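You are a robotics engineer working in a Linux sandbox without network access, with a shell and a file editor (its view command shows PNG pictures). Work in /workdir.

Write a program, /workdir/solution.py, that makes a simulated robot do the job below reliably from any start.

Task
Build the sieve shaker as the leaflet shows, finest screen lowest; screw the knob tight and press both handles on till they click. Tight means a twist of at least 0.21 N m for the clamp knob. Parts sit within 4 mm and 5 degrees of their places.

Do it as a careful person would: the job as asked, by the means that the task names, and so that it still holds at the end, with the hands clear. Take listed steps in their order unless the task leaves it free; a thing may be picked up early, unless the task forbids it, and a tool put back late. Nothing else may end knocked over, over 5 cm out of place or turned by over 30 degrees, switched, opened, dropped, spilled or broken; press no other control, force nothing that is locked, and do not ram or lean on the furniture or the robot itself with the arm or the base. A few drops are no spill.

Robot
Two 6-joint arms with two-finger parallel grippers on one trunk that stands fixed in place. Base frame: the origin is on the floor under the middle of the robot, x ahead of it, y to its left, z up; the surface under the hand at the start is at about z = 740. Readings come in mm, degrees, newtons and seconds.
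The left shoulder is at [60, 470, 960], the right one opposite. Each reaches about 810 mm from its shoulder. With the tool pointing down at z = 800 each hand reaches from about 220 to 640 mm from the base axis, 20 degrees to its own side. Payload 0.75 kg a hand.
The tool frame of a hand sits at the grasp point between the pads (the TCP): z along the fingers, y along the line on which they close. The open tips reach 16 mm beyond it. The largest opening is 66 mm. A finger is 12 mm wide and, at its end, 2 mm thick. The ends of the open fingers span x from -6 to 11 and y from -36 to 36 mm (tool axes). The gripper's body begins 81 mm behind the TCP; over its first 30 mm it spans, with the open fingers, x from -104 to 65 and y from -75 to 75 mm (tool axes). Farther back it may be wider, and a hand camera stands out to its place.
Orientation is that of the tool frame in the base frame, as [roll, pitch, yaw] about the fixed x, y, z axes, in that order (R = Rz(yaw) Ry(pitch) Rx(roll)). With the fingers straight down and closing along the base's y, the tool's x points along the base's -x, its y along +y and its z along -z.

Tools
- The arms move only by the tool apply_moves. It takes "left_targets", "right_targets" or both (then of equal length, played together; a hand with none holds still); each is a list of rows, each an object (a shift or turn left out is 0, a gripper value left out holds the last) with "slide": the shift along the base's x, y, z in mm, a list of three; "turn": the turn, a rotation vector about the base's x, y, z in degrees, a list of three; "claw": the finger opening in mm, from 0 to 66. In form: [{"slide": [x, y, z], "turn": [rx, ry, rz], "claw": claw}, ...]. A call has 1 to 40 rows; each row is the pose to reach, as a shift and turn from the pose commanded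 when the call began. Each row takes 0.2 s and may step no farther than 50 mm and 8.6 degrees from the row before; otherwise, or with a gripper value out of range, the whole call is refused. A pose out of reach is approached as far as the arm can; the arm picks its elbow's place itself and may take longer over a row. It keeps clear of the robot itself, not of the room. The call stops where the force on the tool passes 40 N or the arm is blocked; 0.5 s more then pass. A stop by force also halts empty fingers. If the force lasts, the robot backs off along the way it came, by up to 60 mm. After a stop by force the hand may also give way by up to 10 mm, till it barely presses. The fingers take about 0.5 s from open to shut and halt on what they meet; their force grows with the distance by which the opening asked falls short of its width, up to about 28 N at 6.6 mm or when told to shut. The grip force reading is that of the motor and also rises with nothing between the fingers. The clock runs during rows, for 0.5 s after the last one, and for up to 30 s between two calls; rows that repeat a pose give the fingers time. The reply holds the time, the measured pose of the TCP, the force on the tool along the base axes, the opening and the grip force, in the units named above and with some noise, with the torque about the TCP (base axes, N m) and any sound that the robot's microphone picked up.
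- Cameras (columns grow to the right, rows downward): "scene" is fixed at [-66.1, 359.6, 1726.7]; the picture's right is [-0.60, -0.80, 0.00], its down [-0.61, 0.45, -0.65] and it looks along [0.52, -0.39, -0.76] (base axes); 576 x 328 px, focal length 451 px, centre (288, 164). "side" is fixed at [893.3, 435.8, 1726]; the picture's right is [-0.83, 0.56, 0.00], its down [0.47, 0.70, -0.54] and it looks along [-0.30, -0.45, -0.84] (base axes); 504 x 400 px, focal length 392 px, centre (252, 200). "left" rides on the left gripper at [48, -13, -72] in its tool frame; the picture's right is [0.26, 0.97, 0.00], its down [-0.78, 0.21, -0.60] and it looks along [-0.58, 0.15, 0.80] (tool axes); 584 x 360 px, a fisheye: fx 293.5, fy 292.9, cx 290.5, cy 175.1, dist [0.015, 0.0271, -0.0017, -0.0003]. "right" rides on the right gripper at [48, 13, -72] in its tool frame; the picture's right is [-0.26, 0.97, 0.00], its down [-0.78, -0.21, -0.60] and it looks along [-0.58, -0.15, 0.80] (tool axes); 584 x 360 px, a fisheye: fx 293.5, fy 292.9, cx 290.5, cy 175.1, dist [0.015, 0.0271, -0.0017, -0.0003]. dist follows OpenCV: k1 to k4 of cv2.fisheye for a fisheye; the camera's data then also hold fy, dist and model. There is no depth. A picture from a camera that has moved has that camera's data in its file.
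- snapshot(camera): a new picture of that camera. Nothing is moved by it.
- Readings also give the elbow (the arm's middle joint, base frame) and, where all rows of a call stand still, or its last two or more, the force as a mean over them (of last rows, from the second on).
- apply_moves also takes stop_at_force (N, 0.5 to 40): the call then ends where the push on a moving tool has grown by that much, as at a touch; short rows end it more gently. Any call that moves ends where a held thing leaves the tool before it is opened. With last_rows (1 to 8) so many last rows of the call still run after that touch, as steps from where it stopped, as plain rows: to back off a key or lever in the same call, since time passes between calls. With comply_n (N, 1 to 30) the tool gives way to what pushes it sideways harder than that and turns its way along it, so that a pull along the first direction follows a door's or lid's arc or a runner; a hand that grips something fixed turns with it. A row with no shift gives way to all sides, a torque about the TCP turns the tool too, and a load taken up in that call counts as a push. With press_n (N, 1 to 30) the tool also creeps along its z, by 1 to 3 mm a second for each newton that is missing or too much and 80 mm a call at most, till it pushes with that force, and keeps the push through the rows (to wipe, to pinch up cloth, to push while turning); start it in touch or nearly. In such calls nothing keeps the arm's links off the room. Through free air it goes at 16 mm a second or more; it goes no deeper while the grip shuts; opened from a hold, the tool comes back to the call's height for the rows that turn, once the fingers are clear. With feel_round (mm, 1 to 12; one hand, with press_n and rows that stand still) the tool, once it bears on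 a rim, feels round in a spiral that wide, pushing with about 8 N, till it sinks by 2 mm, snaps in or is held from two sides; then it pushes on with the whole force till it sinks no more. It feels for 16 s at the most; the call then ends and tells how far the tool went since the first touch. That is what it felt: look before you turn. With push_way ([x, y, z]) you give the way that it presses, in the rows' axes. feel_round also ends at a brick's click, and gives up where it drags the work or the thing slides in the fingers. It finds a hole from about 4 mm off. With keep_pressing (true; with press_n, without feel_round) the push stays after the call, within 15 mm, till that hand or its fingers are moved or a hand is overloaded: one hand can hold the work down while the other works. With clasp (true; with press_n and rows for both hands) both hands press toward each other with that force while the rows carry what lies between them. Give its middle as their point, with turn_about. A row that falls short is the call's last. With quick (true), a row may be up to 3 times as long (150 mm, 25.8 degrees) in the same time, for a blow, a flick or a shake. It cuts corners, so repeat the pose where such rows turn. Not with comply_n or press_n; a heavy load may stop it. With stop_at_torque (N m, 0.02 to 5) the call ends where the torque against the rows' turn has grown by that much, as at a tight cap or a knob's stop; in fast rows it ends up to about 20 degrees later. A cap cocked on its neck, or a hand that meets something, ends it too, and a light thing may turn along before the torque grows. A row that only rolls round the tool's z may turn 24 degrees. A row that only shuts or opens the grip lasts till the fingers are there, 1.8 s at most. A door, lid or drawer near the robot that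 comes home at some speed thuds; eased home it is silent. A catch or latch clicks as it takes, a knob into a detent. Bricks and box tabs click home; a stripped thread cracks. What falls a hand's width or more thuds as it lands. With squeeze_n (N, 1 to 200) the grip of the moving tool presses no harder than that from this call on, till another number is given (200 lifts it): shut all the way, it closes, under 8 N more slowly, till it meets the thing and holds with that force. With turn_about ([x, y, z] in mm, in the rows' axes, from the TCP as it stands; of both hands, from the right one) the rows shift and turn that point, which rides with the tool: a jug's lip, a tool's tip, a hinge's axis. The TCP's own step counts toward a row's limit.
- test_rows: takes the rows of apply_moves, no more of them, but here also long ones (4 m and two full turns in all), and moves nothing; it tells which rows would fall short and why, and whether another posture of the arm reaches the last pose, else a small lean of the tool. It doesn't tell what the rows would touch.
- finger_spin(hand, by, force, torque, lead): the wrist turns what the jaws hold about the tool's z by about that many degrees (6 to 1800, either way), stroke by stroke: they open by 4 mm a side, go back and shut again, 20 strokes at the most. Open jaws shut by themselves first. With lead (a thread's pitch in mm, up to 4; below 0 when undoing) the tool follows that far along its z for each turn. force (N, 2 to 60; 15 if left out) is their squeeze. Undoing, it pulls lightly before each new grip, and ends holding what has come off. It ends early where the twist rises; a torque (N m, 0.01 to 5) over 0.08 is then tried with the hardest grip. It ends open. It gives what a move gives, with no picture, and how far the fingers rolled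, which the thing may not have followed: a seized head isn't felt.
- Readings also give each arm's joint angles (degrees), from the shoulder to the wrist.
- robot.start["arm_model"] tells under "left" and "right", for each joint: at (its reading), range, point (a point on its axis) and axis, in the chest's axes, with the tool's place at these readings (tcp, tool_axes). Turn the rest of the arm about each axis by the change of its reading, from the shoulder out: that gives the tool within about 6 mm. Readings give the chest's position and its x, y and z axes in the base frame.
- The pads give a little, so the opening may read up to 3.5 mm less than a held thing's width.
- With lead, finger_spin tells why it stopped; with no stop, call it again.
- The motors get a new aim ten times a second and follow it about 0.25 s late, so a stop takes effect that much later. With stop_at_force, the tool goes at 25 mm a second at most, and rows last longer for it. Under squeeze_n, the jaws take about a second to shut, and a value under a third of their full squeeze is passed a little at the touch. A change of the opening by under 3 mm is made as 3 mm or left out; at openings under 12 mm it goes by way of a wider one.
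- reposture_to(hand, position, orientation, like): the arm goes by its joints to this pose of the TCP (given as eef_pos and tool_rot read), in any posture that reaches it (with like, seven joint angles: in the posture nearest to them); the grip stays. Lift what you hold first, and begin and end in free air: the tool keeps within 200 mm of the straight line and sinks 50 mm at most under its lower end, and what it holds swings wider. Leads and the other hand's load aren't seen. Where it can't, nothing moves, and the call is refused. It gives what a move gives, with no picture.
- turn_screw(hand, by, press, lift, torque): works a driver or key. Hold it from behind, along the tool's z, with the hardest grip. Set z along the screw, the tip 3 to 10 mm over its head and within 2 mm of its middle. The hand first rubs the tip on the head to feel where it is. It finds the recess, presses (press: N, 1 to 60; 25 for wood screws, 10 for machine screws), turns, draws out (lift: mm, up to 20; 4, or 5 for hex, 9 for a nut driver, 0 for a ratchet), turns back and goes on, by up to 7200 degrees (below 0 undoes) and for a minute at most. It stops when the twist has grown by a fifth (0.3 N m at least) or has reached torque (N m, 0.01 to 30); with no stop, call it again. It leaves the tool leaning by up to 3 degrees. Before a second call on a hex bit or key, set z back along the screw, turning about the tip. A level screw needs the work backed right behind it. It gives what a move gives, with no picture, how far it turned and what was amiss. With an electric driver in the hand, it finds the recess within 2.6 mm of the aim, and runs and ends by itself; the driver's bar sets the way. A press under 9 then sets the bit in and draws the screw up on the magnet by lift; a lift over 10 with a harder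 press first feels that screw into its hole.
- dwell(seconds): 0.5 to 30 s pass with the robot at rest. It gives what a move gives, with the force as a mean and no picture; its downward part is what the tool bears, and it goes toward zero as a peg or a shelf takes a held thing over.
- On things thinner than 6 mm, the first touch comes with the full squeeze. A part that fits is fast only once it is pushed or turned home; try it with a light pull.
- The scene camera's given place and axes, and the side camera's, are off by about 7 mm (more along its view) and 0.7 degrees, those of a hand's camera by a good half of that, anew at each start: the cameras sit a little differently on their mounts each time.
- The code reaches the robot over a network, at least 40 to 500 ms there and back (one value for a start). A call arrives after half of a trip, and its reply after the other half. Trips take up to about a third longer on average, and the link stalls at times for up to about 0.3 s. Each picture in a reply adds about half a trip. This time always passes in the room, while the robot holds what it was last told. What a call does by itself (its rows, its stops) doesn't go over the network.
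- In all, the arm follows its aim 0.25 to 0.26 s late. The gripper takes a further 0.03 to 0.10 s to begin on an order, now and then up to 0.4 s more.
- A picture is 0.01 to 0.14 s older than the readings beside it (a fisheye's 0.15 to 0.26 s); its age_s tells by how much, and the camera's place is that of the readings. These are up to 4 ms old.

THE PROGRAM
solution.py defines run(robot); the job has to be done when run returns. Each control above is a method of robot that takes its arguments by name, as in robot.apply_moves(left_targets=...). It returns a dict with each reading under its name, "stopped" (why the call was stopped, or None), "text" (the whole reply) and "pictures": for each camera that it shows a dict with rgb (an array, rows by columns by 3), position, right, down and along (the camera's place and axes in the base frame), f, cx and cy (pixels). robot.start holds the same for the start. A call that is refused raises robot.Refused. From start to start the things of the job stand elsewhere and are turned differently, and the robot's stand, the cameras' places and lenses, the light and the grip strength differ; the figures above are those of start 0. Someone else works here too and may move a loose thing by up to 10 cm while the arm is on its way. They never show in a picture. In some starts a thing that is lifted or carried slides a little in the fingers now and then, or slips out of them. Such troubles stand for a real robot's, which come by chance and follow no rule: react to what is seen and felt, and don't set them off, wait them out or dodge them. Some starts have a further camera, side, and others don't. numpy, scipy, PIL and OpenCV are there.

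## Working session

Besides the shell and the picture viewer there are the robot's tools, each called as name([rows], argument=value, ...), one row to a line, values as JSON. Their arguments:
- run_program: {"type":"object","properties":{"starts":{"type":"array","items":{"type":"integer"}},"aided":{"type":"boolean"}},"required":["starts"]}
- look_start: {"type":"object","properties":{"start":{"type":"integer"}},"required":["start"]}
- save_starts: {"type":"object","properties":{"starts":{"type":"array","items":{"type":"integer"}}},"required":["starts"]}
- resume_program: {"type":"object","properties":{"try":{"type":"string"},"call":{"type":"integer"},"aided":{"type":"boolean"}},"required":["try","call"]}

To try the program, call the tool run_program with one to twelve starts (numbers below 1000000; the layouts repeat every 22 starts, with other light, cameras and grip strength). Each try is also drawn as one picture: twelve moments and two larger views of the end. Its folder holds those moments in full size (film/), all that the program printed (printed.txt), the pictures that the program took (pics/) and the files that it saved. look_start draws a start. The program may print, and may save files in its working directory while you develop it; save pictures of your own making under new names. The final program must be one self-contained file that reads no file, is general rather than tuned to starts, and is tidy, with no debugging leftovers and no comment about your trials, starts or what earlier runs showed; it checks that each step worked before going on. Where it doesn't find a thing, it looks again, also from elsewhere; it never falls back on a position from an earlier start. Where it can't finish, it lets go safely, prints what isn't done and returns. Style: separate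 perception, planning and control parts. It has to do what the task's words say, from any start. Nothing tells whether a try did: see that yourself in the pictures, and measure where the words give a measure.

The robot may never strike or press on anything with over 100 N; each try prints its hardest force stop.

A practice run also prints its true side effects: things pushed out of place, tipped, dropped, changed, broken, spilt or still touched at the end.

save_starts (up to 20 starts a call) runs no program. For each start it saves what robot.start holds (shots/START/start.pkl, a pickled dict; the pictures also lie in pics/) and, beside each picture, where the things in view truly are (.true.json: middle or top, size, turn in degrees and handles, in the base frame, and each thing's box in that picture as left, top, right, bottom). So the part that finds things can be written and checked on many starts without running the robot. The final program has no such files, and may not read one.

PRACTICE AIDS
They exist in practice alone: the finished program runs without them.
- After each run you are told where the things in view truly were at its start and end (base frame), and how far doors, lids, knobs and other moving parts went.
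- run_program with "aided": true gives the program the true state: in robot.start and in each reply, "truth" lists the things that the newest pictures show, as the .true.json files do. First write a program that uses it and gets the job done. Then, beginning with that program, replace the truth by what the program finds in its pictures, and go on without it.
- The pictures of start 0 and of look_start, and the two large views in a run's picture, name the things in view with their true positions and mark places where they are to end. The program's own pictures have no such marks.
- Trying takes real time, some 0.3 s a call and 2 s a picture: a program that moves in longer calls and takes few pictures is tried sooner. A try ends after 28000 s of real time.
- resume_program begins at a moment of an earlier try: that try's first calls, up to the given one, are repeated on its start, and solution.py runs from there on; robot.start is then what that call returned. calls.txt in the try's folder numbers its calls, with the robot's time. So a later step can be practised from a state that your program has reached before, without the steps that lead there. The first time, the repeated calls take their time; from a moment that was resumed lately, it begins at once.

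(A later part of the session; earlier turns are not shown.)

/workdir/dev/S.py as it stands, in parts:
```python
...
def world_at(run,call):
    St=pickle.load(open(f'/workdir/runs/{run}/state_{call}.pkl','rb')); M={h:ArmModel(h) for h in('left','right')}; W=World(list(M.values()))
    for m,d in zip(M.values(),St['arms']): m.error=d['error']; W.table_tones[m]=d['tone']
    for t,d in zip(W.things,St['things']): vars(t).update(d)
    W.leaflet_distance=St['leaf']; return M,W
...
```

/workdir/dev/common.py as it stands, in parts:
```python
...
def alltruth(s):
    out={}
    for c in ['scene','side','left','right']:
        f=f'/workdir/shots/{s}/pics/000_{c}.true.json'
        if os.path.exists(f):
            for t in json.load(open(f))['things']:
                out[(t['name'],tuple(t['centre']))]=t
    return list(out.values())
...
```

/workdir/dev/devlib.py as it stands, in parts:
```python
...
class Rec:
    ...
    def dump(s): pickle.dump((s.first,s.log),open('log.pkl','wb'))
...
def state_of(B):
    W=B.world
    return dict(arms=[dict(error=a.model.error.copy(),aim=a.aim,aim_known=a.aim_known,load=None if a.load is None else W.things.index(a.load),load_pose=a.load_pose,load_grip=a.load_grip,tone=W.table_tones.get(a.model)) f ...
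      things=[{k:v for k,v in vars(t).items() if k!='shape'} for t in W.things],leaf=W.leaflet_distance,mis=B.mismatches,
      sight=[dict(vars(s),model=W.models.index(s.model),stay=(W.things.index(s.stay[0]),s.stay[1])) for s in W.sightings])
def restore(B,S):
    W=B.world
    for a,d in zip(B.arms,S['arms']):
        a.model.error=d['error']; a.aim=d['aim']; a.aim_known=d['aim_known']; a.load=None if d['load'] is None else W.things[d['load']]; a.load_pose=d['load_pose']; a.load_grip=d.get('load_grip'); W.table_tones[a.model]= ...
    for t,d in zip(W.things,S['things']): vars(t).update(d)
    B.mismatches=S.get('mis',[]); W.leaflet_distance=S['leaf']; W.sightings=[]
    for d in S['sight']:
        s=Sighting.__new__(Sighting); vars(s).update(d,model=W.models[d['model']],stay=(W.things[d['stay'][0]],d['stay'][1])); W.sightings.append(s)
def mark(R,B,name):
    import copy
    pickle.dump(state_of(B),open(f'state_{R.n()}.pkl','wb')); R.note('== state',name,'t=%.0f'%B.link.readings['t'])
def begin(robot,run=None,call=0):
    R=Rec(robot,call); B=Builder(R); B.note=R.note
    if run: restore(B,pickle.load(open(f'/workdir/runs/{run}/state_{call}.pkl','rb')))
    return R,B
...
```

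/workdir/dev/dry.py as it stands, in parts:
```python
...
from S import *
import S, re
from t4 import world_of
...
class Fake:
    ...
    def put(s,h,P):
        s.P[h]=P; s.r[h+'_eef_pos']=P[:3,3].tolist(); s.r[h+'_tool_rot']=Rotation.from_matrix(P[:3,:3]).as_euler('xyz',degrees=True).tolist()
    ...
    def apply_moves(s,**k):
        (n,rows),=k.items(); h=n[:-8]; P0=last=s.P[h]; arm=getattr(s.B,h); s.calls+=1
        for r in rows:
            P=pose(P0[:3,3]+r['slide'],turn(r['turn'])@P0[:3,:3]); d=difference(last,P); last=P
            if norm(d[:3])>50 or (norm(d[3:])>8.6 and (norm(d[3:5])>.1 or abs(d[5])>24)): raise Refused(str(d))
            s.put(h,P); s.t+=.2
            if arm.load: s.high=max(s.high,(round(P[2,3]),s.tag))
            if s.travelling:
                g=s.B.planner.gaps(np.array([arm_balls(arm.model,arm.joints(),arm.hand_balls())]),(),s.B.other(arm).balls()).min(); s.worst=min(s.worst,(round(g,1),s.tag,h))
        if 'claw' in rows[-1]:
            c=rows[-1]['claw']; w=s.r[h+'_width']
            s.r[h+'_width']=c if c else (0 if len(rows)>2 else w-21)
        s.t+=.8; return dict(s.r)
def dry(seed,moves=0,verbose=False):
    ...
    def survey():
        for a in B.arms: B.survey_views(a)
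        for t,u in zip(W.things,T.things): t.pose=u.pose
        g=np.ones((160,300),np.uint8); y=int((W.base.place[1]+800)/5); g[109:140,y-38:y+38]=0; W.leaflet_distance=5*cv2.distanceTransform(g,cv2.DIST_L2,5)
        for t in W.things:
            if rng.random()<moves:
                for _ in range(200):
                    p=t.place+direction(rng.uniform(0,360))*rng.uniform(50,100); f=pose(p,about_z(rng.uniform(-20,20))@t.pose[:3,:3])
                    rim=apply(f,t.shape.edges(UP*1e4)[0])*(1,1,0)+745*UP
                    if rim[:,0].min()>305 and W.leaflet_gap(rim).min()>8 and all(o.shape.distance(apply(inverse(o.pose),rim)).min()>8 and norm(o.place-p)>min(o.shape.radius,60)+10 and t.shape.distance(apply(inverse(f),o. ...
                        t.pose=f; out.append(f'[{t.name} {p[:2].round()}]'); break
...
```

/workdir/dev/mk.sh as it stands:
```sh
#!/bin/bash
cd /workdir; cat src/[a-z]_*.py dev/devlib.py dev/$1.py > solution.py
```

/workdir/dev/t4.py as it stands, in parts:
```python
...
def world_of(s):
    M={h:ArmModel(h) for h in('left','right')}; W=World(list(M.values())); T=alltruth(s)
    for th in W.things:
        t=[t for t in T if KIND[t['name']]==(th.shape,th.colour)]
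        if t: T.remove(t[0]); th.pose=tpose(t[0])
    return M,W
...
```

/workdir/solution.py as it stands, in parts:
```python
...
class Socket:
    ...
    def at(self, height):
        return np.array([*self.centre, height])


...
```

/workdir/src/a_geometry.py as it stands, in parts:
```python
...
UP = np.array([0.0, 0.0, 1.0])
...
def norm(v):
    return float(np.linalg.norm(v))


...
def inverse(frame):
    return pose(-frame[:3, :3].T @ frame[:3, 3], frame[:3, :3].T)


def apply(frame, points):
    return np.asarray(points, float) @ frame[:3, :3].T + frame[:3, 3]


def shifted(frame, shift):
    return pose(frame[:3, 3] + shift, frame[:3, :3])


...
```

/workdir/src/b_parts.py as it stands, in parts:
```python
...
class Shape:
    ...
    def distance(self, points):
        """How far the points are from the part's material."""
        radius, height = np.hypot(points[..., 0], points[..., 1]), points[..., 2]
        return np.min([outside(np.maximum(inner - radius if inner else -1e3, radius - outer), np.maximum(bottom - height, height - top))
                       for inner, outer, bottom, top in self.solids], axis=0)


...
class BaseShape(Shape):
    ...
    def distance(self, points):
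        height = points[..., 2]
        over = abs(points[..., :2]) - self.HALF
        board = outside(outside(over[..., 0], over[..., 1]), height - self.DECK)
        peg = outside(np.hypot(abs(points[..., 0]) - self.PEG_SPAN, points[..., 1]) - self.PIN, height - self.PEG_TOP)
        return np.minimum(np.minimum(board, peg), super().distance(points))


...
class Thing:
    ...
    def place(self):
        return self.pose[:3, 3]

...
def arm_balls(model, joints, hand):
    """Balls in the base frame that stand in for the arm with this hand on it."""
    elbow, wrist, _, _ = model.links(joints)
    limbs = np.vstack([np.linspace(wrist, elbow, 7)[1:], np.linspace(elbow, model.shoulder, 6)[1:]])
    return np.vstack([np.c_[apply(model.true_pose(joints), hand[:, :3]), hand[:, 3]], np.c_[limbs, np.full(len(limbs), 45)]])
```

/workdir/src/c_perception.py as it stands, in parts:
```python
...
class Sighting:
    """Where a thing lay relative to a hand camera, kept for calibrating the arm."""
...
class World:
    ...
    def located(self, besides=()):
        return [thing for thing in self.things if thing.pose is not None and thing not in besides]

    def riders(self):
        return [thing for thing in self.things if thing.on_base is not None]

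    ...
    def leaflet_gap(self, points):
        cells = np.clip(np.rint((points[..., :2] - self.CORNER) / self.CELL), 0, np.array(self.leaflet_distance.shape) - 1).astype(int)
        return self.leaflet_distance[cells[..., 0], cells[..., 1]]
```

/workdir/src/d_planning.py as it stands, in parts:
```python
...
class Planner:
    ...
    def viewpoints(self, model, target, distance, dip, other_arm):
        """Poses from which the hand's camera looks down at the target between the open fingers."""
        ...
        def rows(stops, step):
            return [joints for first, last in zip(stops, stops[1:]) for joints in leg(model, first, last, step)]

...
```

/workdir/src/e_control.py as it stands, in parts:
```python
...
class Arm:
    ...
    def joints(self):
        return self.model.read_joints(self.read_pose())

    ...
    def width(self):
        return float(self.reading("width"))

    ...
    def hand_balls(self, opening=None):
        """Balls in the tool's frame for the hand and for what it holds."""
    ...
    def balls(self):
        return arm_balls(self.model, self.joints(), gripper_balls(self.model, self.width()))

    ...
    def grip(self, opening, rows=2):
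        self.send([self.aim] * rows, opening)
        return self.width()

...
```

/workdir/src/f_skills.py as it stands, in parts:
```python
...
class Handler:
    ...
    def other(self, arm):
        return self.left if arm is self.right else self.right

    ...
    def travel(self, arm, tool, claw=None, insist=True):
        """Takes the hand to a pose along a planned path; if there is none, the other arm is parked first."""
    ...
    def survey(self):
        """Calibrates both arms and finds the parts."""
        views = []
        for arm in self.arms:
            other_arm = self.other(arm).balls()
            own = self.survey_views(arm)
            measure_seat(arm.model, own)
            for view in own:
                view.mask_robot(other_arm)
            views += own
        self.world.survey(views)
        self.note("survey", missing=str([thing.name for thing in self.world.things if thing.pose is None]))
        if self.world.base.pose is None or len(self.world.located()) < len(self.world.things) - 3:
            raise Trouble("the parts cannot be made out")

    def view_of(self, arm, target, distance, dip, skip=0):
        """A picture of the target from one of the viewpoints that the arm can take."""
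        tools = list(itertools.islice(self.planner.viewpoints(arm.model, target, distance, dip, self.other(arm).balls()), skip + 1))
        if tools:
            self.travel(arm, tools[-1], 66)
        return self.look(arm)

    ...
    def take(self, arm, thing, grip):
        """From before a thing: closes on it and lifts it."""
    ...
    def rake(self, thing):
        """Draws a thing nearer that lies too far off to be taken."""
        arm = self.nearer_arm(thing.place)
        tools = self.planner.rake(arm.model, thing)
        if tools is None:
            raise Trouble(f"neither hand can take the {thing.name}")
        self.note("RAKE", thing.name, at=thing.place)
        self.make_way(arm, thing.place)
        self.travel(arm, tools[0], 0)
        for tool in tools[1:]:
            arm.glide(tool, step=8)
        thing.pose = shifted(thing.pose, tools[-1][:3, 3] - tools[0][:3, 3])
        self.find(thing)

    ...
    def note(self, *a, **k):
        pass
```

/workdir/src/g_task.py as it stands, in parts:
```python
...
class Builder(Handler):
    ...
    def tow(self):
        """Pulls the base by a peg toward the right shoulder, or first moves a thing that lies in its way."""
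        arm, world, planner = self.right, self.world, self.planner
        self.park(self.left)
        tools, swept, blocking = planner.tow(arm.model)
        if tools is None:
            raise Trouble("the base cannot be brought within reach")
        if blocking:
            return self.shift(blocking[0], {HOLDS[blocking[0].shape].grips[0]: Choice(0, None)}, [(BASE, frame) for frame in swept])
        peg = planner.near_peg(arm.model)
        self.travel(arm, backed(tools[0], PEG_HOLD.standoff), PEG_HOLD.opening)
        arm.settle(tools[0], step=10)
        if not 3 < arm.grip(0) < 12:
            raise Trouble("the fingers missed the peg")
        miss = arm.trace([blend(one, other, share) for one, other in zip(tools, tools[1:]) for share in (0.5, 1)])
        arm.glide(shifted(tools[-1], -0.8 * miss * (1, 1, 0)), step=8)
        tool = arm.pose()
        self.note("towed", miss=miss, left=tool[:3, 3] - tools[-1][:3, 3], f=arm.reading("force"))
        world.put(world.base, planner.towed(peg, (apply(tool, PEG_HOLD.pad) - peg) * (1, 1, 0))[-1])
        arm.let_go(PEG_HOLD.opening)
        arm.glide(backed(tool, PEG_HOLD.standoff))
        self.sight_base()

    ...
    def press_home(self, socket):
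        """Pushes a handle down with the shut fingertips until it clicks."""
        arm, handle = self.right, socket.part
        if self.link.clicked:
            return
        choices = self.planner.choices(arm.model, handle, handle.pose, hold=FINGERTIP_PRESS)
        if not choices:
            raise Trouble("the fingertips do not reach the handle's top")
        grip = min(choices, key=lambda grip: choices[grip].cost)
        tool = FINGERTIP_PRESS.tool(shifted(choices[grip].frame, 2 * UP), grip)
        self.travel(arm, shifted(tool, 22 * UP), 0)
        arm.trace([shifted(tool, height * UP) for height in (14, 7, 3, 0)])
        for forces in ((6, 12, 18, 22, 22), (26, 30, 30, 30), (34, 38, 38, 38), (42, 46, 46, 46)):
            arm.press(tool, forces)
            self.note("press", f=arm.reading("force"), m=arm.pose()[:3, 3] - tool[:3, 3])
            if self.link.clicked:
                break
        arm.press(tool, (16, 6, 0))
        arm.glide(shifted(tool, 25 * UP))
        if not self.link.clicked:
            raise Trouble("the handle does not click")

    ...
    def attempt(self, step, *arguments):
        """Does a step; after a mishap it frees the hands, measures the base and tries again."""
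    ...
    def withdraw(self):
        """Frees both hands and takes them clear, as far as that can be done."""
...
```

```bash
cd /workdir/dev; sed -i "s/if KIND\[t\['name'\]\]==/if KIND.get(t['name'])==/" t4.py; python - <<'E'
s=open('dry.py').read()
s=s.replace("s.worst=min(s.worst,(round(g,1),s.tag,h))","""s.worst=min(s.worst,(round(g,1),s.tag,h))
                if g<float(os.environ.get('G',-99)):
                    b=arm_balls(arm.model,arm.joints(),arm.hand_balls()); d={t.name+str(i):t.shape.distance(apply(inverse(t.pose),b[:,:3]))-b[:,3] for i,t in enumerate(s.B.world.located())}; d['table']=b[:,2]-740-b[:,3]; d['leaf']=s.B.world.leaflet_gap(b)-5-b[:,3]; n_=min(d,key=lambda k:d[k].min())
                    print(s.tag,h,'row',rows.index(r),'of',len(rows),round(g,1),n_,round(d[n_].min(),1),'ball',d[n_].argmin(),len(b),P[:3,3].round(),bool(arm.load),arm.width())""").replace("import S, re","import S, re, os")
open('dry.py','w').write(s)
E
G=3 python dry.py "[9,13]" | cut -c1-200
```

```text
cover right row 0 of 37 -7.0 leaf -7.0 ball 179 248 [ 711. -335.  807.] True 30.0
cover right row 1 of 37 -7.0 leaf -7.0 ball 179 248 [ 695. -338.  822.] True 30.0
cover right row 2 of 37 -7.0 leaf -7.0 ball 179 248 [ 675. -343.  841.] True 30.0
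cover right row 3 of 37 -7.0 leaf -7.0 ball 179 248 [ 659. -346.  856.] True 30.0
cover right row 4 of 37 -7.0 leaf -7.0 ball 179 248 [ 650. -348.  864.] True 30.0
cover right row 5 of 37 -7.0 leaf -7.0 ball 179 248 [ 649. -342.  872.] True 30.0
cover right row 6 of 37 -7.0 leaf -7.0 ball 179 248 [ 647. -335.  881.] True 30.0
cover right row 7 of 37 -7.0 leaf -7.0 ball 179 248 [ 645. -326.  893.] True 30.0
cover right row 8 of 37 -7.0 leaf -7.0 ball 179 248 [ 642. -316.  906.] True 30.0
cover right row 9 of 37 -7.0 leaf -7.0 ball 179 248 [ 639. -304.  922.] True 30.0
cover right row 10 of 37 -7.0 leaf -7.0 ball 179 248 [ 635. -290.  941.] True 30.0
cover right row 11 of 37 -7.0 leaf -7.0 ball 179 248 [ 631. -274.  963.] True 30.0
cover right row 12 of 37 -7.0 leaf -7.0 ball 179 248 [ 626. -257.  986.] True 30.0
cover right row 13 of 37 -7.0 leaf -7.0 ball 179 248 [ 621. -239. 1010.] True 30.0
cover right row 14 of 37 -7.0 leaf -7.0 ball 179 248 [ 617. -221. 1035.] True 30.0
cover right row 15 of 37 -7.0 leaf -7.0 ball 179 248 [ 612. -204. 1058.] True 30.0
cover right row 16 of 37 -7.0 leaf -7.0 ball 179 248 [ 608. -188. 1080.] True 30.0
cover right row 17 of 37 -7.0 leaf -7.0 ball 179 248 [ 604. -174. 1099.] True 30.0
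cover right row 18 of 37 -7.0 leaf -7.0 ball 179 248 [ 601. -162. 1115.] True 30.0
cover right row 19 of 37 -7.0 leaf -7.0 ball 179 248 [ 598. -152. 1128.] True 30.0
cover right row 20 of 37 -7.0 leaf -7.0 ball 179 248 [ 596. -144. 1139.] True 30.0
cover right row 21 of 37 -7.0 leaf -7.0 ball 179 248 [ 594. -137. 1149.] True 30.0
cover right row 22 of 37 -7.0 leaf -7.0 ball 179 248 [ 592. -130. 1157.] True 30.0
cover right row 23 of 37 -7.0 leaf -7.0 ball 179 248 [ 588. -130. 1149.] True 30.0
cover right row 24 of 37 -7.0 leaf -7.0 ball 179 248 [ 582. -130. 1137.] True 30.0
cover right row 25 of 37 -7.0 leaf -7.0 ball 179 248 [ 574. -129. 1119.] True 30.0
cover right row 26 of 37 -7.0 leaf -7.0 ball 179 248 [ 563. -129. 1098.] True 30.0
cover right row 27 of 37 -7.0 leaf -7.0 ball 179 248 [ 551. -128. 1074.] True 30.0
cover right row 28 of 37 -7.0 leaf -7.0 ball 179 248 [ 541. -128. 1053.] True 30.0
cover right row 29 of 37 -7.0 leaf -7.0 ball 179 248 [ 532. -127. 1035.] True 30.0
cover right row 30 of 37 -7.0 leaf -7.0 ball 179 248 [ 526. -127. 1023.] True 30.0
cover right row 31 of 37 -7.0 leaf -7.0 ball 179 248 [ 522. -126. 1015.] True 30.0
cover right row 32 of 37 -7.0 leaf -7.0 ball 179 248 [ 533. -118. 1006.] True 30.0
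cover right row 33 of 37 -7.0 leaf -7.0 ball 179 248 [ 554. -103.  991.] True 30.0
cover right row 34 of 37 -7.0 leaf -7.0 ball 179 248 [565. -95. 982.] True 30.0
cover right row 35 of 37 -7.0 leaf -7.0 ball 179 248 [565. -95. 982.] True 30.0
cover right row 35 of 37 -7.0 leaf -7.0 ball 179 248 [565. -95. 982.] True 30.0
9 OK cpu23 t672 gap -7.0 cover right high 1157 cover reach 518 L tow
coarse screen right row 0 of 34 -3.3 hoop6 26.7 ball 90 183 [526. -90. 911.] False 25.5
coarse screen right row 1 of 34 -3.3 hoop6 26.7 ball 90 183 [ 509. -104.  920.] False 25.5
coarse screen right row 2 of 34 -3.3 hoop6 26.7 ball 90 183 [ 508. -110.  917.] False 25.5
coarse screen right row 3 of 34 -3.3 hoop6 26.7 ball 90 183 [ 506. -118.  914.] False 25.5
coarse screen right row 4 of 34 -3.3 hoop6 26.7 ball 90 183 [ 504. -127.  910.] False 25.5
coarse screen right row 5 of 34 -3.3 hoop6 26.7 ball 90 183 [ 502. -139.  905.] False 25.5
coarse screen right row 6 of 34 -3.3 hoop6 26.7 ball 90 183 [ 499. -153.  899.] False 25.5
coarse screen right row 7 of 34 -3.3 hoop6 26.7 ball 90 183 [ 495. -170.  892.] False 25.5
coarse screen right row 8 of 34 -3.3 hoop6 26.7 ball 90 183 [ 491. -188.  884.] False 25.5
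coarse screen right row 9 of 34 -3.3 hoop6 26.7 ball 90 183 [ 487. -206.  877.] False 25.5
coarse screen right row 10 of 34 -3.3 hoop6 26.7 ball 90 183 [ 483. -224.  869.] False 25.5
coarse screen right row 11 of 34 -3.3 hoop6 26.7 ball 90 183 [ 480. -241.  862.] False 25.5
coarse screen right row 12 of 34 -3.3 hoop6 26.7 ball 90 183 [ 476. -255.  856.] False 25.5
coarse screen right row 13 of 34 -3.3 hoop6 26.7 ball 90 183 [ 474. -267.  851.] False 25.5
coarse screen right row 14 of 34 -3.3 hoop6 26.7 ball 90 183 [ 472. -276.  847.] False 25.5
coarse screen right row 15 of 34 -3.3 hoop6 26.7 ball 90 183 [ 470. -284.  844.] False 25.5
coarse screen right row 16 of 34 -3.3 hoop6 26.7 ball 90 183 [ 469. -290.  841.] False 25.5
coarse screen right row 17 of 34 -3.3 hoop6 26.7 ball 90 183 [ 466. -294.  841.] False 25.5
coarse screen right row 18 of 34 -3.3 hoop6 26.7 ball 90 183 [ 462. -298.  841.] False 25.5
coarse screen right row 19 of 34 -3.3 hoop6 26.7 ball 90 183 [ 458. -304.  842.] False 25.5
coarse screen right row 20 of 34 -3.3 hoop6 26.7 ball 90 183 [ 452. -312.  842.] False 25.5
coarse screen right row 21 of 34 -3.3 hoop6 26.7 ball 90 183 [ 445. -321.  843.] False 25.5
coarse screen right row 22 of 34 -3.3 hoop6 26.7 ball 90 183 [ 437. -331.  844.] False 25.5
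coarse screen right row 23 of 34 -3.3 hoop6 26.7 ball 90 183 [ 428. -342.  844.] False 25.5
coarse screen right row 24 of 34 -3.3 hoop6 26.7 ball 90 183 [ 420. -352.  845.] False 25.5
coarse screen right row 25 of 34 -3.3 hoop6 26.7 ball 90 183 [ 413. -361.  846.] False 25.5
coarse screen right row 26 of 34 -3.3 hoop6 26.7 ball 90 183 [ 407. -369.  846.] False 25.5
coarse screen right row 27 of 34 -3.3 hoop6 26.7 ball 90 183 [ 403. -375.  846.] False 25.5
coarse screen right row 28 of 34 -3.3 hoop6 26.7 ball 90 183 [ 399. -379.  847.] False 25.5
coarse screen right row 29 of 34 -3.3 hoop6 26.7 ball 90 183 [ 396. -383.  847.] False 25.5
coarse screen right row 30 of 34 -3.3 hoop6 26.7 ball 90 183 [ 412. -379.  833.] False 25.5
coarse screen right row 31 of 34 -3.3 hoop6 26.7 ball 90 183 [ 428. -375.  819.] False 25.5
coarse screen right row 32 of 34 -3.3 hoop6 26.7 ball 90 183 [ 428. -375.  819.] False 25.5
coarse screen right row 32 of 34 -3.3 hoop6 26.7 ball 90 183 [ 428. -375.  819.] False 25.5
13 OK cpu24 t669 gap -3.3 coarse screen right high 1030 pan reach 519 L tow
```

```bash
cd /workdir/dev; python -c "
from S import *
for s in (0,3,4,6):
  M,W=world_at(f'019_start{s}',28); i,j=np.nonzero(W.leaflet_distance==0); print(s,W.base.place,i.min()*5+200,i.max()*5+200,j.min()*5-800,j.max()*5-800,[ (j[i==k].min()*5-800,j[i==k].max()*5-800) for k in (i.min()+2,i.min()+10,i.min()+20)])
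for s in range(40):
  for t in alltruth(s):
    if 'leaf' in t['name']: print(s,t['centre'],t['size'],t['yaw'],[u['centre'] for u in alltruth(s) if 'base' in u['name']])
" | cut -c1-200
```

```text
0 [ 561.8  -108.51  740.  ] 720 995 -380 45 [(np.int64(-80), np.int64(45)), (np.int64(-340), np.int64(40)), (np.int64(-375), np.int64(35))]
3 [ 564.37 -120.47  740.  ] 730 995 -300 130 [(np.int64(-280), np.int64(130)), (np.int64(-300), np.int64(130)), (np.int64(-285), np.int64(120))]
4 [580.31 -71.84 740.  ] 740 995 -285 145 [(np.int64(-65), np.int64(135)), (np.int64(-270), np.int64(145)), (np.int64(-275), np.int64(140))]
6 [581.61 -87.63 740.  ] 745 995 -275 185 [(np.int64(35), np.int64(165)), (np.int64(-245), np.int64(170)), (np.int64(-270), np.int64(175))]
19 [839.0, -192.0, 873.0] [420.0, 193.0, 265.0] -98.0 [[589.0, -73.0, 837.0]]
```

```bash
cd /workdir; python - <<'E'
def sub(f,a,b):
    s=open(f).read(); assert s.count(a)==1,(f,a,s.count(a)); open(f,'w').write(s.replace(a,b))
sub('dev/dry.py',"            s.put(h,P); s.t+=.2\n","            s.put(h,P); s.t+=.2; s.B.link.readings=s.r\n")
sub('dev/dry.py',"""        g=np.ones((160,300),np.uint8); y=int((W.base.place[1]+800)/5); g[109:140,y-38:y+38]=0; W.leaflet_distance=5*cv2.distanceTransform(g,cv2.DIST_L2,5)
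""","""        for _ in range(99):
            g=np.ones((160,300),np.uint8); y=int((rng.uniform(-190,-40)+800)/5); g[int(rng.uniform(106,112)):160,y-42:y+42]=0; W.leaflet_distance=5*cv2.distanceTransform(g,cv2.DIST_L2,5)
            if all(W.leaflet_gap(t.place)>t.shape.radius+3 for t in W.things if t is not W.base): break
""")
sub('src/f_skills.py','''        tools = list(itertools.islice(self.planner.viewpoints(arm.model, target, distance, dip, self.other(arm).balls()), skip + 1))
''','''        other_arm = self.other(arm).balls()
        other_arm[other_arm[:, 3] > 1, 3] += 50
        tools = list(itertools.islice(self.planner.viewpoints(arm.model, target, distance, dip, other_arm), skip + 1))
''')
sub('src/f_skills.py','''"""A picture of the target from one of the viewpoints that the arm can take."""''','''"""A picture of the target from one of the viewpoints that leave the other arm room to work."""''')
E
cd dev; export OMP_NUM_THREADS=1 OPENBLAS_NUM_THREADS=1; (timeout 560 python dry.py "range(1,22,2)" > d1.txt 2>&1 &  timeout 560 python dry.py "range(0,22,2)" > d2.txt 2>&1; wait); cat d1.txt d2.txt | cut -c1-220
```

```text
1 OK cpu24 t678 gap -0.6 pressing handle 2 home right high 1091 fine screen reach 516 L tow
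3 OK cpu29 t700 gap -0.8 pressing handle 1 home right high 1087 fine screen reach 518 L tow
5 OK cpu23 t676 gap -1.1 pressing handle 2 home right high 1085 fine screen reach 518 L tow
7 OK cpu23 t672 gap -1.1 pressing handle 2 home right high 1044 fine screen reach 516 L tow
9 OK cpu22 t667 gap -0.8 pressing handle 2 home right high 1030 pan reach 518 L tow
11 OK cpu21 t664 gap -0.9 pressing handle 2 home right high 1055 hoop 2 reach 517 L tow
13 OK cpu23 t667 gap -1.3 pressing handle 2 home right high 1030 pan reach 519 L tow
15 OK cpu21 t657 gap -0.9 pressing handle 1 home right high 1030 pan reach 517 L tow
17 OK cpu26 t681 gap -0.9 pressing handle 1 home right high 1044 fine screen reach 516 L tow
19 OK cpu21 t690 gap -1.2 pressing handle 2 home right high 1030 pan reach 519 L tow
21 OK cpu21 t673 gap -0.9 pressing handle 2 home right high 1030 pan reach 518 L tow
0 OK cpu29 t729 gap -1.1 pressing handle 1 home right high 1030 pan reach 519 L tow
2 OK cpu23 t659 gap -1.2 pressing handle 2 home right high 1030 pan reach 519 L tow
4 OK cpu27 t720 gap -0.8 pressing handle 2 home right high 1030 pan reach 519 L tow
6 OK cpu24 t675 gap -0.9 pressing handle 2 home right high 1030 pan reach 519 L tow
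8 OK cpu25 t673 gap -0.8 pressing handle 2 home right high 1055 hoop 2 reach 515 L tow
10 OK cpu21 t658 gap -0.8 pressing handle 2 home right high 1030 pan reach 517 L tow
12 OK cpu23 t688 gap -0.9 pressing handle 2 home right high 1030 pan reach 519 L tow
14 OK cpu23 t670 gap -1.2 pressing handle 2 home right high 1030 pan reach 519 L tow
16 OK cpu23 t689 gap -2.2 pressing handle 1 home right high 1044 fine screen reach 517 L tow
18 OK cpu21 t701 gap -0.8 pressing handle 2 home right high 1094 hoop 3 reach 517 L tow
20 OK cpu23 t668 gap -0.8 pressing handle 1 home right high 1055 hoop 2 reach 518 L tow
```

```bash
cd /workdir/dev; G=9 python dry.py "[16,5]" | cut -c1-200 | awk 'NR%2==1' | head -30
```

```text
pressing handle 1 home right row 8 of 15 8.2 cover3 8.2 ball 115 183 [ 583. -313.  874.] False 47.0
pressing handle 1 home right row 10 of 15 2.8 cover3 2.8 ball 115 183 [ 589. -319.  873.] False 47.0
pressing handle 1 home right row 12 of 15 -2.2 cover3 -2.2 ball 98 183 [ 593. -323.  872.] False 47.0
pressing handle 1 home right row 13 of 15 -2.2 cover3 -2.2 ball 98 183 [ 593. -323.  872.] False 47.0
pressing handle 2 home right row 11 of 18 4.9 cover3 4.9 ball 43 183 [ 555. -526.  873.] False 47.0
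pressing handle 2 home right row 13 of 18 1.1 cover3 1.1 ball 43 183 [ 561. -523.  872.] False 47.0
pressing handle 2 home right row 15 of 18 -0.3 cover3 -0.3 ball 43 183 [ 564. -520.  871.] False 47.0
pressing handle 2 home right row 16 of 18 -0.3 cover3 -0.3 ball 43 183 [ 564. -520.  871.] False 47.0
pressing handle 1 home right row 8 of 15 6.6 cover3 6.6 ball 115 183 [ 566. -253.  874.] False 47.0
pressing handle 1 home right row 10 of 15 1.0 cover3 1.0 ball 115 183 [ 574. -258.  872.] False 47.0
pressing handle 1 home right row 12 of 15 -0.5 cover3 -0.5 ball 115 183 [ 578. -261.  871.] False 47.0
pressing handle 1 home right row 12 of 15 -0.5 cover3 -0.5 ball 115 183 [ 578. -261.  871.] False 47.0
pressing handle 2 home right row 11 of 18 4.3 cover3 4.3 ball 43 183 [ 554. -465.  873.] False 47.0
pressing handle 2 home right row 13 of 18 0.3 cover3 0.3 ball 43 183 [ 560. -462.  872.] False 47.0
pressing handle 2 home right row 15 of 18 -1.1 cover3 -1.1 ball 43 183 [ 564. -460.  871.] False 47.0
pressing handle 2 home right row 16 of 18 -1.1 cover3 -1.1 ball 43 183 [ 564. -460.  871.] False 47.0
```

```bash
cd /workdir; python - <<'E'
def sub(f,a,b):
    s=open(f).read(); assert s.count(a)==1,(f,a,s.count(a)); open(f,'w').write(s.replace(a,b))
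sub('src/g_task.py',"        self.travel(arm, shifted(tool, 22 * UP), 0)\n","        arm.grip(0)\n        self.travel(arm, shifted(tool, 22 * UP))\n")
sub('src/f_skills.py',"        self.travel(arm, tools[0], 0)\n","        arm.grip(0)\n        self.travel(arm, tools[0])\n")
sub('dev/dry.py',"s.r[h+'_width']=c if c else (0 if len(rows)>2 else w-21)","s.r[h+'_width']=c if c else (0 if sys._getframe(4).f_code.co_name in('rake','press_home') else w-21)")
sub('dev/devlib.py',""",
      sight=[dict(vars(s),model=W.models.index(s.model),stay=(W.things.index(s.stay[0]),s.stay[1])) for s in W.sightings])""",")")
sub('dev/devlib.py',"""    for d in S['sight']:
        s=Sighting.__new__(Sighting); vars(s).update(d,model=W.models[d['model']],stay=(W.things[d['stay'][0]],d['stay'][1])); W.sightings.append(s)
""","")
E
cat >> dev/devlib.py <<'E'
def flow(R,B,first=None,last=None):
    steps=B.steps(); names=[s[0] for s in steps]; i=names.index(first) if first else 0; j=names.index(last)+1 if last else None
    for s in steps[:i]:
        for so in s[2:]:
            if isinstance(so,Socket): so.part=min(B.world.riders(),key=lambda t:norm(t.on_base[:3,3]-so.at(so.seat)))
    try:
        for name,step,*a in steps[i:j]:
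            R.tag=name; B.attempt(step,*a); mark(R,B,name)
        print('DONE')
    except Exception as e: R.note(traceback.format_exc()[-900:]); print('FAILED',R.tag,repr(e))
    try: R.tag='withdraw'; B.withdraw()
    finally: R.dump()
E
cat > dev/y1.py <<'E'
def run(robot):
    flow(*begin(robot))
E
cd dev; export OMP_NUM_THREADS=1 OPENBLAS_NUM_THREADS=1; (timeout 560 python dry.py "range(101,122,2)" 0.25 > d1.txt 2>&1 &  timeout 560 python dry.py "range(100,122,2)" 0.25 > d2.txt 2>&1; wait); cat d1.txt d2.txt | cut -c1-330
```

```text
101 OK cpu23 t700 gap 14.6 pressing handle 2 home right high 1030 pan reach 518 [cover [ 564. -360.]] [handle [412.  -2.]] L tow
103 OK cpu22 t681 gap 14.9 pressing handle 2 home right high 1030 pan reach 516 [fine screen [ 659. -565.]] [knob [ 379. -186.]] L tow
105 OK cpu26 t723 gap 13.8 pressing handle 2 home right high 1104 hoop 3 reach 517 [fine screen [ 686. -592.]] [base [ 658. -103.]] [handle [549. 162.]] L tow
107 OK cpu23 t667 gap 7.0 washer right high 1044 fine screen reach 518 [cover [ 660. -397.]] [base [ 642. -145.]] [hoop [ 361. -579.]] [hoop [578. 118.]] [handle [376. -94.]] L tow
109 OK cpu25 t718 gap 14.4 pressing handle 2 home right high 1044 fine screen reach 516 [cover [ 606. -377.]] [hoop [ 482. -451.]] [pan [390. 199.]] [handle [327. -29.]] L tow
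111 OK cpu24 t677 gap 11.0 cover right high 1030 pan reach 516 [cover [ 668. -280.]] [base [545. -35.]] [knob [ 359. -134.]] L tow
113 OK cpu25 t700 gap 14.6 pressing handle 2 home right high 1055 hoop 2 reach 517 [fine screen [ 585. -556.]] [coarse screen [ 512. -319.]] [hoop [656. 405.]] [hoop [715. 107.]] [knob [ 422. -177.]] [handle [332. -85.]] hoop 1: RAKE hoop L tow
115 OK cpu23 t669 gap 14.2 pressing handle 2 home right high 1030 pan reach 519 [coarse screen [ 386. -301.]] [hoop [ 439. -544.]] [pan [502.  77.]] [washer [464.   6.]] [handle [345. -47.]] L tow
117 OK cpu21 t668 gap 8.0 hoop 1 left high 1030 pan reach 517 [hoop [ 390. -561.]] [hoop [664.  95.]] [pan [497.  98.]] L tow
119 OK cpu21 t668 gap 11.4 washer right high 1044 fine screen reach 518 [medium screen [462. 264.]] [coarse screen [ 381. -364.]] [base [633. -82.]] [hoop [598. 182.]] [knob [ 434. -202.]] [handle [334. -42.]] [handle [ 435. -156.]] L tow
121 OK cpu21 t670 gap 14.9 pressing handle 2 home right high 1030 pan reach 516 [hoop [ 467. -528.]] [handle [348. -38.]] L tow
100 OK cpu25 t716 gap 14.8 pressing handle 1 home right high 1030 pan reach 519 [medium screen [464. 282.]] [base [560. -76.]] [washer [376. -88.]] [handle [404.   7.]] L tow
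102 OK cpu27 t736 gap 14.4 pressing handle 1 home right high 1030 pan reach 519 [hoop [694. 144.]] [knob [ 355. -136.]] L tow
104 OK cpu21 t672 gap 14.2 pressing handle 2 home right high 1030 washer reach 519 [fine screen [ 611. -587.]] [coarse screen [ 383. -353.]] [cover [ 580. -336.]] [washer [386.  -8.]] L tow
106 OK cpu29 t731 gap 8.7 cover right high 1030 pan reach 516 [fine screen [ 648. -490.]] [coarse screen [ 383. -276.]] [cover [ 695. -321.]] [base [ 561. -126.]] [hoop [ 475. -465.]] [washer [381. -22.]] L tow
108 OK cpu25 t683 gap 9.1 washer right high 1030 pan reach 519 [fine screen [ 580. -530.]] [coarse screen [ 432. -277.]] [hoop [626. 192.]] [pan [365. 189.]] [knob [ 415. -144.]] L tow
110 OK cpu26 t682 gap 14.8 pressing handle 2 home right high 1044 fine screen reach 515 [coarse screen [ 423. -359.]] [cover [ 595. -388.]] L tow
112 OK cpu21 t665 gap 14.8 pressing handle 1 home right high 1030 pan reach 517 [medium screen [501. 314.]] [hoop [725. 229.]] [pan [386. 116.]] L tow
114 OK cpu23 t703 gap 14.5 pressing handle 2 home right high 1030 pan reach 519 [hoop [671. 313.]] [hoop [ 400. -529.]] [hoop [687. 184.]] [pan [537. 186.]] [washer [480. -99.]] [handle [ 369. -135.]] L tow
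116 OK cpu22 t670 gap 14.3 pressing handle 2 home right high 1030 washer reach 519 [washer [352. -89.]] L tow
118 OK cpu22 t661 gap 14.1 washer right high 1100 coarse screen reach 517 [medium screen [374. 306.]] [hoop [589. 337.]] [handle [ 427. -230.]] L tow
120 OK cpu23 t698 gap -3.1 cover right high 1030 pan reach 519 [pan [419. 139.]] [handle [ 549. -324.]] L tow
```

```bash
cd /workdir; dev/mk.sh y1; python -c "import ast;ast.parse(open('solution.py').read())"
```

```text
(no output)
```

run_program(starts=[0,2,3,5], aided=true)

```text
start 0: the program ran to its end; ended at 227 s after 102 calls; force stops 0; side effects: none; picture: runs/020_start0/film.png
truly, at the start (base frame, mm): shaker base middle [570.0, -106.0, 837.0], turned -95.0 degrees; catch pan middle [485.0, 127.0, 755.0], turned -57.0 degrees; fine screen middle [716.0, -507.0, 755.0], turned -94.0 degrees; wooden hoop middle [736.0, 308.0, 755.0], turned -90.0 degrees; medium screen middle [530.0, 342.0, 755.0], turned -95.0 degrees; wooden hoop middle [412.0, -500.0, 755.0], turned -95.0 degrees; coarse screen middle [357.0, -231.0, 755.0], turned -98.0 degrees; wooden hoop middle [643.0, 171.0, 755.0], turned -102.0 degrees; shaker cover middle [631.0, -335.0, 754.0], turned -93.0 degrees; thick washer middle [427.0, -44.0, 745.0], turned -98.0 degrees; clamp knob middle [429.0, -125.0, 754.0], turned -78.0 degrees; wooden handle middle [405.0, 17.0, 776.0], turned -69.0 degrees; wooden handle middle [486.0, -274.0, 776.0], turned -79.0 degrees
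truly, at the end (base frame, mm): shaker base middle [570.0, -106.0, 837.0], turned -95.0 degrees; catch pan middle [571.0, -106.0, 775.0], turned -27.0 degrees; fine screen middle [571.0, -106.0, 800.0], turned -112.0 degrees; wooden hoop middle [736.0, 308.0, 755.0], turned -90.0 degrees; medium screen middle [530.0, 342.0, 755.0], turned -95.0 degrees; wooden hoop middle [412.0, -500.0, 755.0], turned -95.0 degrees; coarse screen middle [357.0, -231.0, 755.0], turned -98.0 degrees; wooden hoop middle [643.0, 171.0, 755.0], turned -102.0 degrees; shaker cover middle [631.0, -335.0, 754.0], turned -93.0 degrees; thick washer middle [427.0, -44.0, 745.0], turned -98.0 degrees; clamp knob middle [429.0, -125.0, 754.0], turned -78.0 degrees; wooden handle middle [405.0, 17.0, 776.0], turned -69.0 degrees; wooden handle middle [486.0, -274.0, 776.0], turned -79.0 degrees
FAILED fine screen Trouble('the base is not to be seen')

start 2: the program ran to its end; ended at 1028 s after 494 calls; force stops 0; side effects: none; picture: runs/020_start2/film.png
truly, at the start (base frame, mm): shaker base middle [589.0, -117.0, 837.0], turned -81.0 degrees; catch pan middle [440.0, 96.0, 755.0], turned -89.0 degrees; fine screen middle [618.0, -517.0, 755.0], turned -95.0 degrees; wooden hoop middle [650.0, 304.0, 755.0], turned -121.0 degrees; medium screen middle [414.0, 263.0, 755.0], turned -93.0 degrees; wooden hoop middle [445.0, -472.0, 755.0], turned -87.0 degrees; coarse screen middle [468.0, -332.0, 755.0], turned -86.0 degrees; wooden hoop middle [590.0, 116.0, 755.0], turned -87.0 degrees; shaker cover middle [648.0, -343.0, 754.0], turned -85.0 degrees; thick washer middle [469.0, -28.0, 745.0], turned -114.0 degrees; clamp knob middle [457.0, -139.0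, 754.0], turned -98.0 degrees; wooden handle middle [393.0, -110.0, 776.0], turned -110.0 degrees; wooden handle middle [403.0, -191.0, 776.0], turned -109.0 degrees
truly, at the end (base frame, mm): shaker base middle [561.0, -356.0, 837.0], turned -158.0 degrees; catch pan middle [560.0, -355.0, 775.0], turned 171.0 degrees; fine screen middle [561.0, -356.0, 800.0], turned 170.0 degrees; wooden hoop middle [561.0, -356.0, 877.0], turned 101.0 degrees; medium screen middle [561.0, -356.0, 834.0], turned 87.0 degrees; wooden hoop middle [560.0, -356.0, 843.0], turned -140.0 degrees; coarse screen middle [561.0, -356.0, 868.0], turned 162.0 degrees; wooden hoop middle [561.0, -355.0, 809.0], turned 118.0 degrees; shaker cover middle [561.0, -356.0, 900.0], turned -130.0 degrees; thick washer middle [561.0, -355.0, 920.0], turned 176.0 degrees; clamp knob middle [561.0, -356.0, 939.0], turned -37.0 degrees; wooden handle middle [393.0, -110.0, 776.0], turned -110.0 degrees; wooden handle middle [572.0, -256.0, 776.0], turned 171.0 degrees
FAILED pressing handle 1 home Trouble('the handle does not click')

start 3: the program ran to its end; ended at 567 s after 264 calls; force stops 0; side effects: none; picture: runs/020_start3/film.png
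truly, at the start (base frame, mm): shaker base middle [566.0, -122.0, 837.0], turned -89.0 degrees; catch pan middle [365.0, 88.0, 755.0], turned -102.0 degrees; fine screen middle [629.0, -540.0, 755.0], turned -109.0 degrees; wooden hoop middle [726.0, 278.0, 755.0], turned -97.0 degrees; medium screen middle [362.0, 252.0, 755.0], turned -97.0 degrees; wooden hoop middle [454.0, -507.0, 755.0], turned -96.0 degrees; coarse screen middle [427.0, -354.0, 755.0], turned -86.0 degrees; wooden hoop middle [635.0, 103.0, 755.0], turned -116.0 degrees; shaker cover middle [639.0, -343.0, 754.0], turned -87.0 degrees; thick washer middle [469.0, -105.0, 745.0], turned -89.0 degrees; clamp knob middle [455.0, -159.0, 754.0], turned -69.0 degrees; wooden handle middle [490.0, 87.0, 776.0], turned -65.0 degrees; wooden handle middle [531.0, -295.0, 776.0], turned -105.0 degrees
truly, at the end (base frame, mm): shaker base middle [567.0, -121.0, 837.0], turned -89.0 degrees; catch pan middle [567.0, -122.0, 775.0], turned -119.0 degrees; fine screen middle [568.0, -121.0, 800.0], turned -65.0 degrees; wooden hoop middle [568.0, -120.0, 877.0], turned -98.0 degrees; medium screen middle [568.0, -121.0, 834.0], turned 173.0 degrees; wooden hoop middle [568.0, -121.0, 843.0], turned -61.0 degrees; coarse screen middle [568.0, -121.0, 868.0], turned -50.0 degrees; wooden hoop middle [568.0, -120.0, 809.0], turned -96.0 degrees; shaker cover middle [568.0, -121.0, 900.0], turned -115.0 degrees; thick washer middle [438.0, -244.0, 745.0], turned -40.0 degrees; clamp knob middle [455.0, -159.0, 754.0], turned -69.0 degrees; wooden handle middle [490.0, 87.0, 776.0], turned -65.0 degrees; wooden handle middle [531.0, -295.0, 776.0], turned -105.0 degrees
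FAILED washer Trouble('neither hand can take the washer')

start 5: the program ran to its end; ended at 465 s after 200 calls; force stops 0; side effects: none; picture: runs/020_start5/film.png
truly, at the start (base frame, mm): shaker base middle [585.0, -114.0, 837.0], turned -92.0 degrees; catch pan middle [400.0, 141.0, 755.0], turned -67.0 degrees; fine screen middle [605.0, -514.0, 755.0], turned -117.0 degrees; wooden hoop middle [643.0, 271.0, 755.0], turned -98.0 degrees; medium screen middle [493.0, 332.0, 755.0], turned -92.0 degrees; wooden hoop middle [377.0, -486.0, 755.0], turned -100.0 degrees; coarse screen middle [448.0, -328.0, 755.0], turned -79.0 degrees; wooden hoop middle [633.0, 101.0, 755.0], turned -107.0 degrees; shaker cover middle [635.0, -341.0, 754.0], turned -95.0 degrees; thick washer middle [414.0, -104.0, 745.0], turned -57.0 degrees; clamp knob middle [474.0, -164.0, 754.0], turned -59.0 degrees; wooden handle middle [435.0, -18.0, 776.0], turned -92.0 degrees; wooden handle middle [393.0, -165.0, 776.0], turned -108.0 degrees
truly, at the end (base frame, mm): shaker base middle [592.0, -113.0, 837.0], turned -91.0 degrees; catch pan middle [592.0, -113.0, 775.0], turned 20.0 degrees; fine screen middle [592.0, -113.0, 800.0], turned -129.0 degrees; wooden hoop middle [643.0, 271.0, 755.0], turned -98.0 degrees; medium screen middle [592.0, -113.0, 834.0], turned -102.0 degrees; wooden hoop middle [377.0, -486.0, 755.0], turned -100.0 degrees; coarse screen middle [448.0, -328.0, 755.0], turned -79.0 degrees; wooden hoop middle [592.0, -113.0, 809.0], turned -88.0 degrees; shaker cover middle [635.0, -341.0, 754.0], turned -95.0 degrees; thick washer middle [414.0, -104.0, 745.0], turned -57.0 degrees; clamp knob middle [474.0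, -164.0, 754.0], turned -59.0 degrees; wooden handle middle [435.0, -18.0, 776.0], turned -92.0 degrees; wooden handle middle [393.0, -165.0, 776.0], turned -108.0 degrees
FAILED medium screen Trouble('the base is not to be seen')
```

```bash
cd /workdir/runs; for s in 0 5; do echo start $s; grep -v "^ \|approach\|state" 020_start$s/notes.txt | cut -c1-170 | tail -32; done
```

```text
start 0
28 survey missing=[]
36 load d=(0.61 -2.96 -2.39 0.95 -0.14 -0.00) e=(0.61 0.68) w=19.30
38 watch shift=(3.0 5.9 0.12) base=(0.67 0.91) part=(0.70 0.45) mis=(-4.1 -0.18 -4.4)
41 thread miss=(-1.20 0.77 -0.10)
45 seat miss=(-0.72 1.57 1.48) tilt=0.11
49 check pan off=(-1.29 2.53 -1.72) tilt=0.08 e=(0.64 0.62 0.78)
57 load d=(0.59 -0.70 -1.79 0.50 -0.13 -0.00) e=(0.80 0.69) w=20.10
59 watch shift=(-3.1 -0.29 0.04) base=(0.61 0.96) part=(0.78 0.61) mis=(-5.0 1.47 -3.8)
62 thread miss=(-0.88 1.08 0.03)
65 seat miss=(-0.31 -0.05 0.62) tilt=0.08
69 check fine screen off=(-1.45 0.12 -3.2) tilt=0.06 e=(0.79 0.79 0.75)
69 TROUBLE the fine screen sits askew
72 sight shift=(0.43 1.46 -0.55 -0.19 0.02 -0.20) base=(0.63 0.47 0.32)
74 sight shift=(0.46 2.98 -0.32 -0.26 0.11 -0.03) base=(0.58 0.47 0.25)
77 sight shift=(0.41 3.2 -0.37 -0.18 -0.01 0.16) base=(0.60 0.49 0.29)
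77 TROUBLE the base is not to be seen
80 sight shift=(0.01 1.81 -0.43 -0.16 0.05 -0.09) base=(0.63 0.47 0.32)
82 sight shift=(0.04 3.2 -0.14 -0.19 0.01 0.19) base=(0.60 0.47 0.25)
85 sight shift=(0.60 3.4 -0.14 -0.13 -0.12 0.09) base=(0.60 0.49 0.29)
85 TROUBLE the base is not to be seen
88 sight shift=(0.49 1.76 -0.45 -0.15 0.01 -0.24) base=(0.62 0.47 0.33)
90 sight shift=(0.67 2.88 -0.33 -0.24 0.10 -0.03) base=(0.59 0.47 0.25)
93 sight shift=(0.44 3.2 -0.05 -0.15 -0.11 0.03) base=(0.60 0.49 0.28)
93 TROUBLE the base is not to be seen
96 sight shift=(0.04 1.73 -0.56 -0.19 0.05 -0.16) base=(0.61 0.47 0.31)
98 sight shift=(0.26 3.1 -0.37 -0.27 0.05 0.07) base=(0.59 0.47 0.25)
101 sight shift=(0.72 3.5 -0.02 -0.13 -0.11 0.09) base=(0.60 0.49 0.28)
101 TROUBLE the base is not to be seen
101 Traceback (most recent call last):
<run_path>.Trouble: the base is not to be seen

start 5
106 load d=(-1.63 1.83 2.03 0.80 0.80 0.00) e=(0.57 0.60) w=5.10
119 load d=(0.11 2.31 2.86 -0.04 -1.72 -0.00) e=(0.74 0.37) w=3.90
121 watch shift=(0.33 1.60 0.08) base=(0.66 0.98) part=(0.58 0.42) mis=(0.57 1.63 1.18)
126 seat miss=(1.24 1.32 8.9) tilt=0.83
130 check hoop off=(0.87 1.08 2.52) tilt=0.09 e=(0.77 0.76 0.77)
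138 load d=(-1.89 -0.71 0.30 -0.93 -0.37 -0.00) e=(0.75 0.61) w=19.10
152 load d=(-0.45 0.18 -1.57 -0.11 0.07 -0.00) e=(0.83 0.55) w=19.30
154 watch shift=(1.36 2.77 2.21) base=(0.67 0.95) part=(0.78 0.68) mis=(-0.84 2.20 1.70)
157 thread miss=(3.9 2.13 18.5)
160 thread miss=(-0.76 2.76 0.73)
163 seat miss=(1.19 1.41 8.2) tilt=0.66
167 check medium screen off=(-0.36 2.24 3.8) tilt=0.03 e=(0.78 0.77 0.66)
167 TROUBLE the medium screen sits askew
170 sight shift=(-2.95 0.41 0.41 -0.12 -0.09 -2.33) base=(0.75 0.48 0.22)
172 sight shift=(-5.0 0.64 0.50 -0.02 -0.11 -2.19) base=(0.73 0.47 0.22)
175 sight shift=(0.23 1.57 0.61 -0.08 0.02 -2.17) base=(0.70 0.50 0.27)
175 TROUBLE the base is not to be seen
178 sight shift=(-2.50 0.52 0.46 -0.15 -0.14 -2.39) base=(0.75 0.48 0.22)
180 sight shift=(-5.1 0.68 0.50 -0.01 -0.05 -2.17) base=(0.72 0.48 0.22)
183 sight shift=(0.13 1.63 0.53 -0.06 -0.03 -2.16) base=(0.69 0.50 0.25)
183 TROUBLE the base is not to be seen
186 sight shift=(-3.2 0.47 0.39 -0.15 -0.05 -2.27) base=(0.76 0.48 0.22)
188 sight shift=(-5.0 0.61 0.58 -0.04 -0.08 -2.14) base=(0.73 0.47 0.22)
191 sight shift=(0.29 1.64 0.58 -0.06 -0.01 -2.23) base=(0.69 0.50 0.26)
191 TROUBLE the base is not to be seen
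194 sight shift=(-2.44 0.81 0.35 -0.11 -0.20 -2.34) base=(0.75 0.48 0.22)
196 sight shift=(-5.4 0.41 0.47 -0.06 -0.07 -2.14) base=(0.73 0.48 0.21)
199 sight shift=(0.23 1.52 0.64 -0.09 -0.06 -2.10) base=(0.69 0.50 0.25)
199 TROUBLE the base is not to be seen
199 Traceback (most recent call last):
<run_path>.Trouble: the base is not to be seen
```

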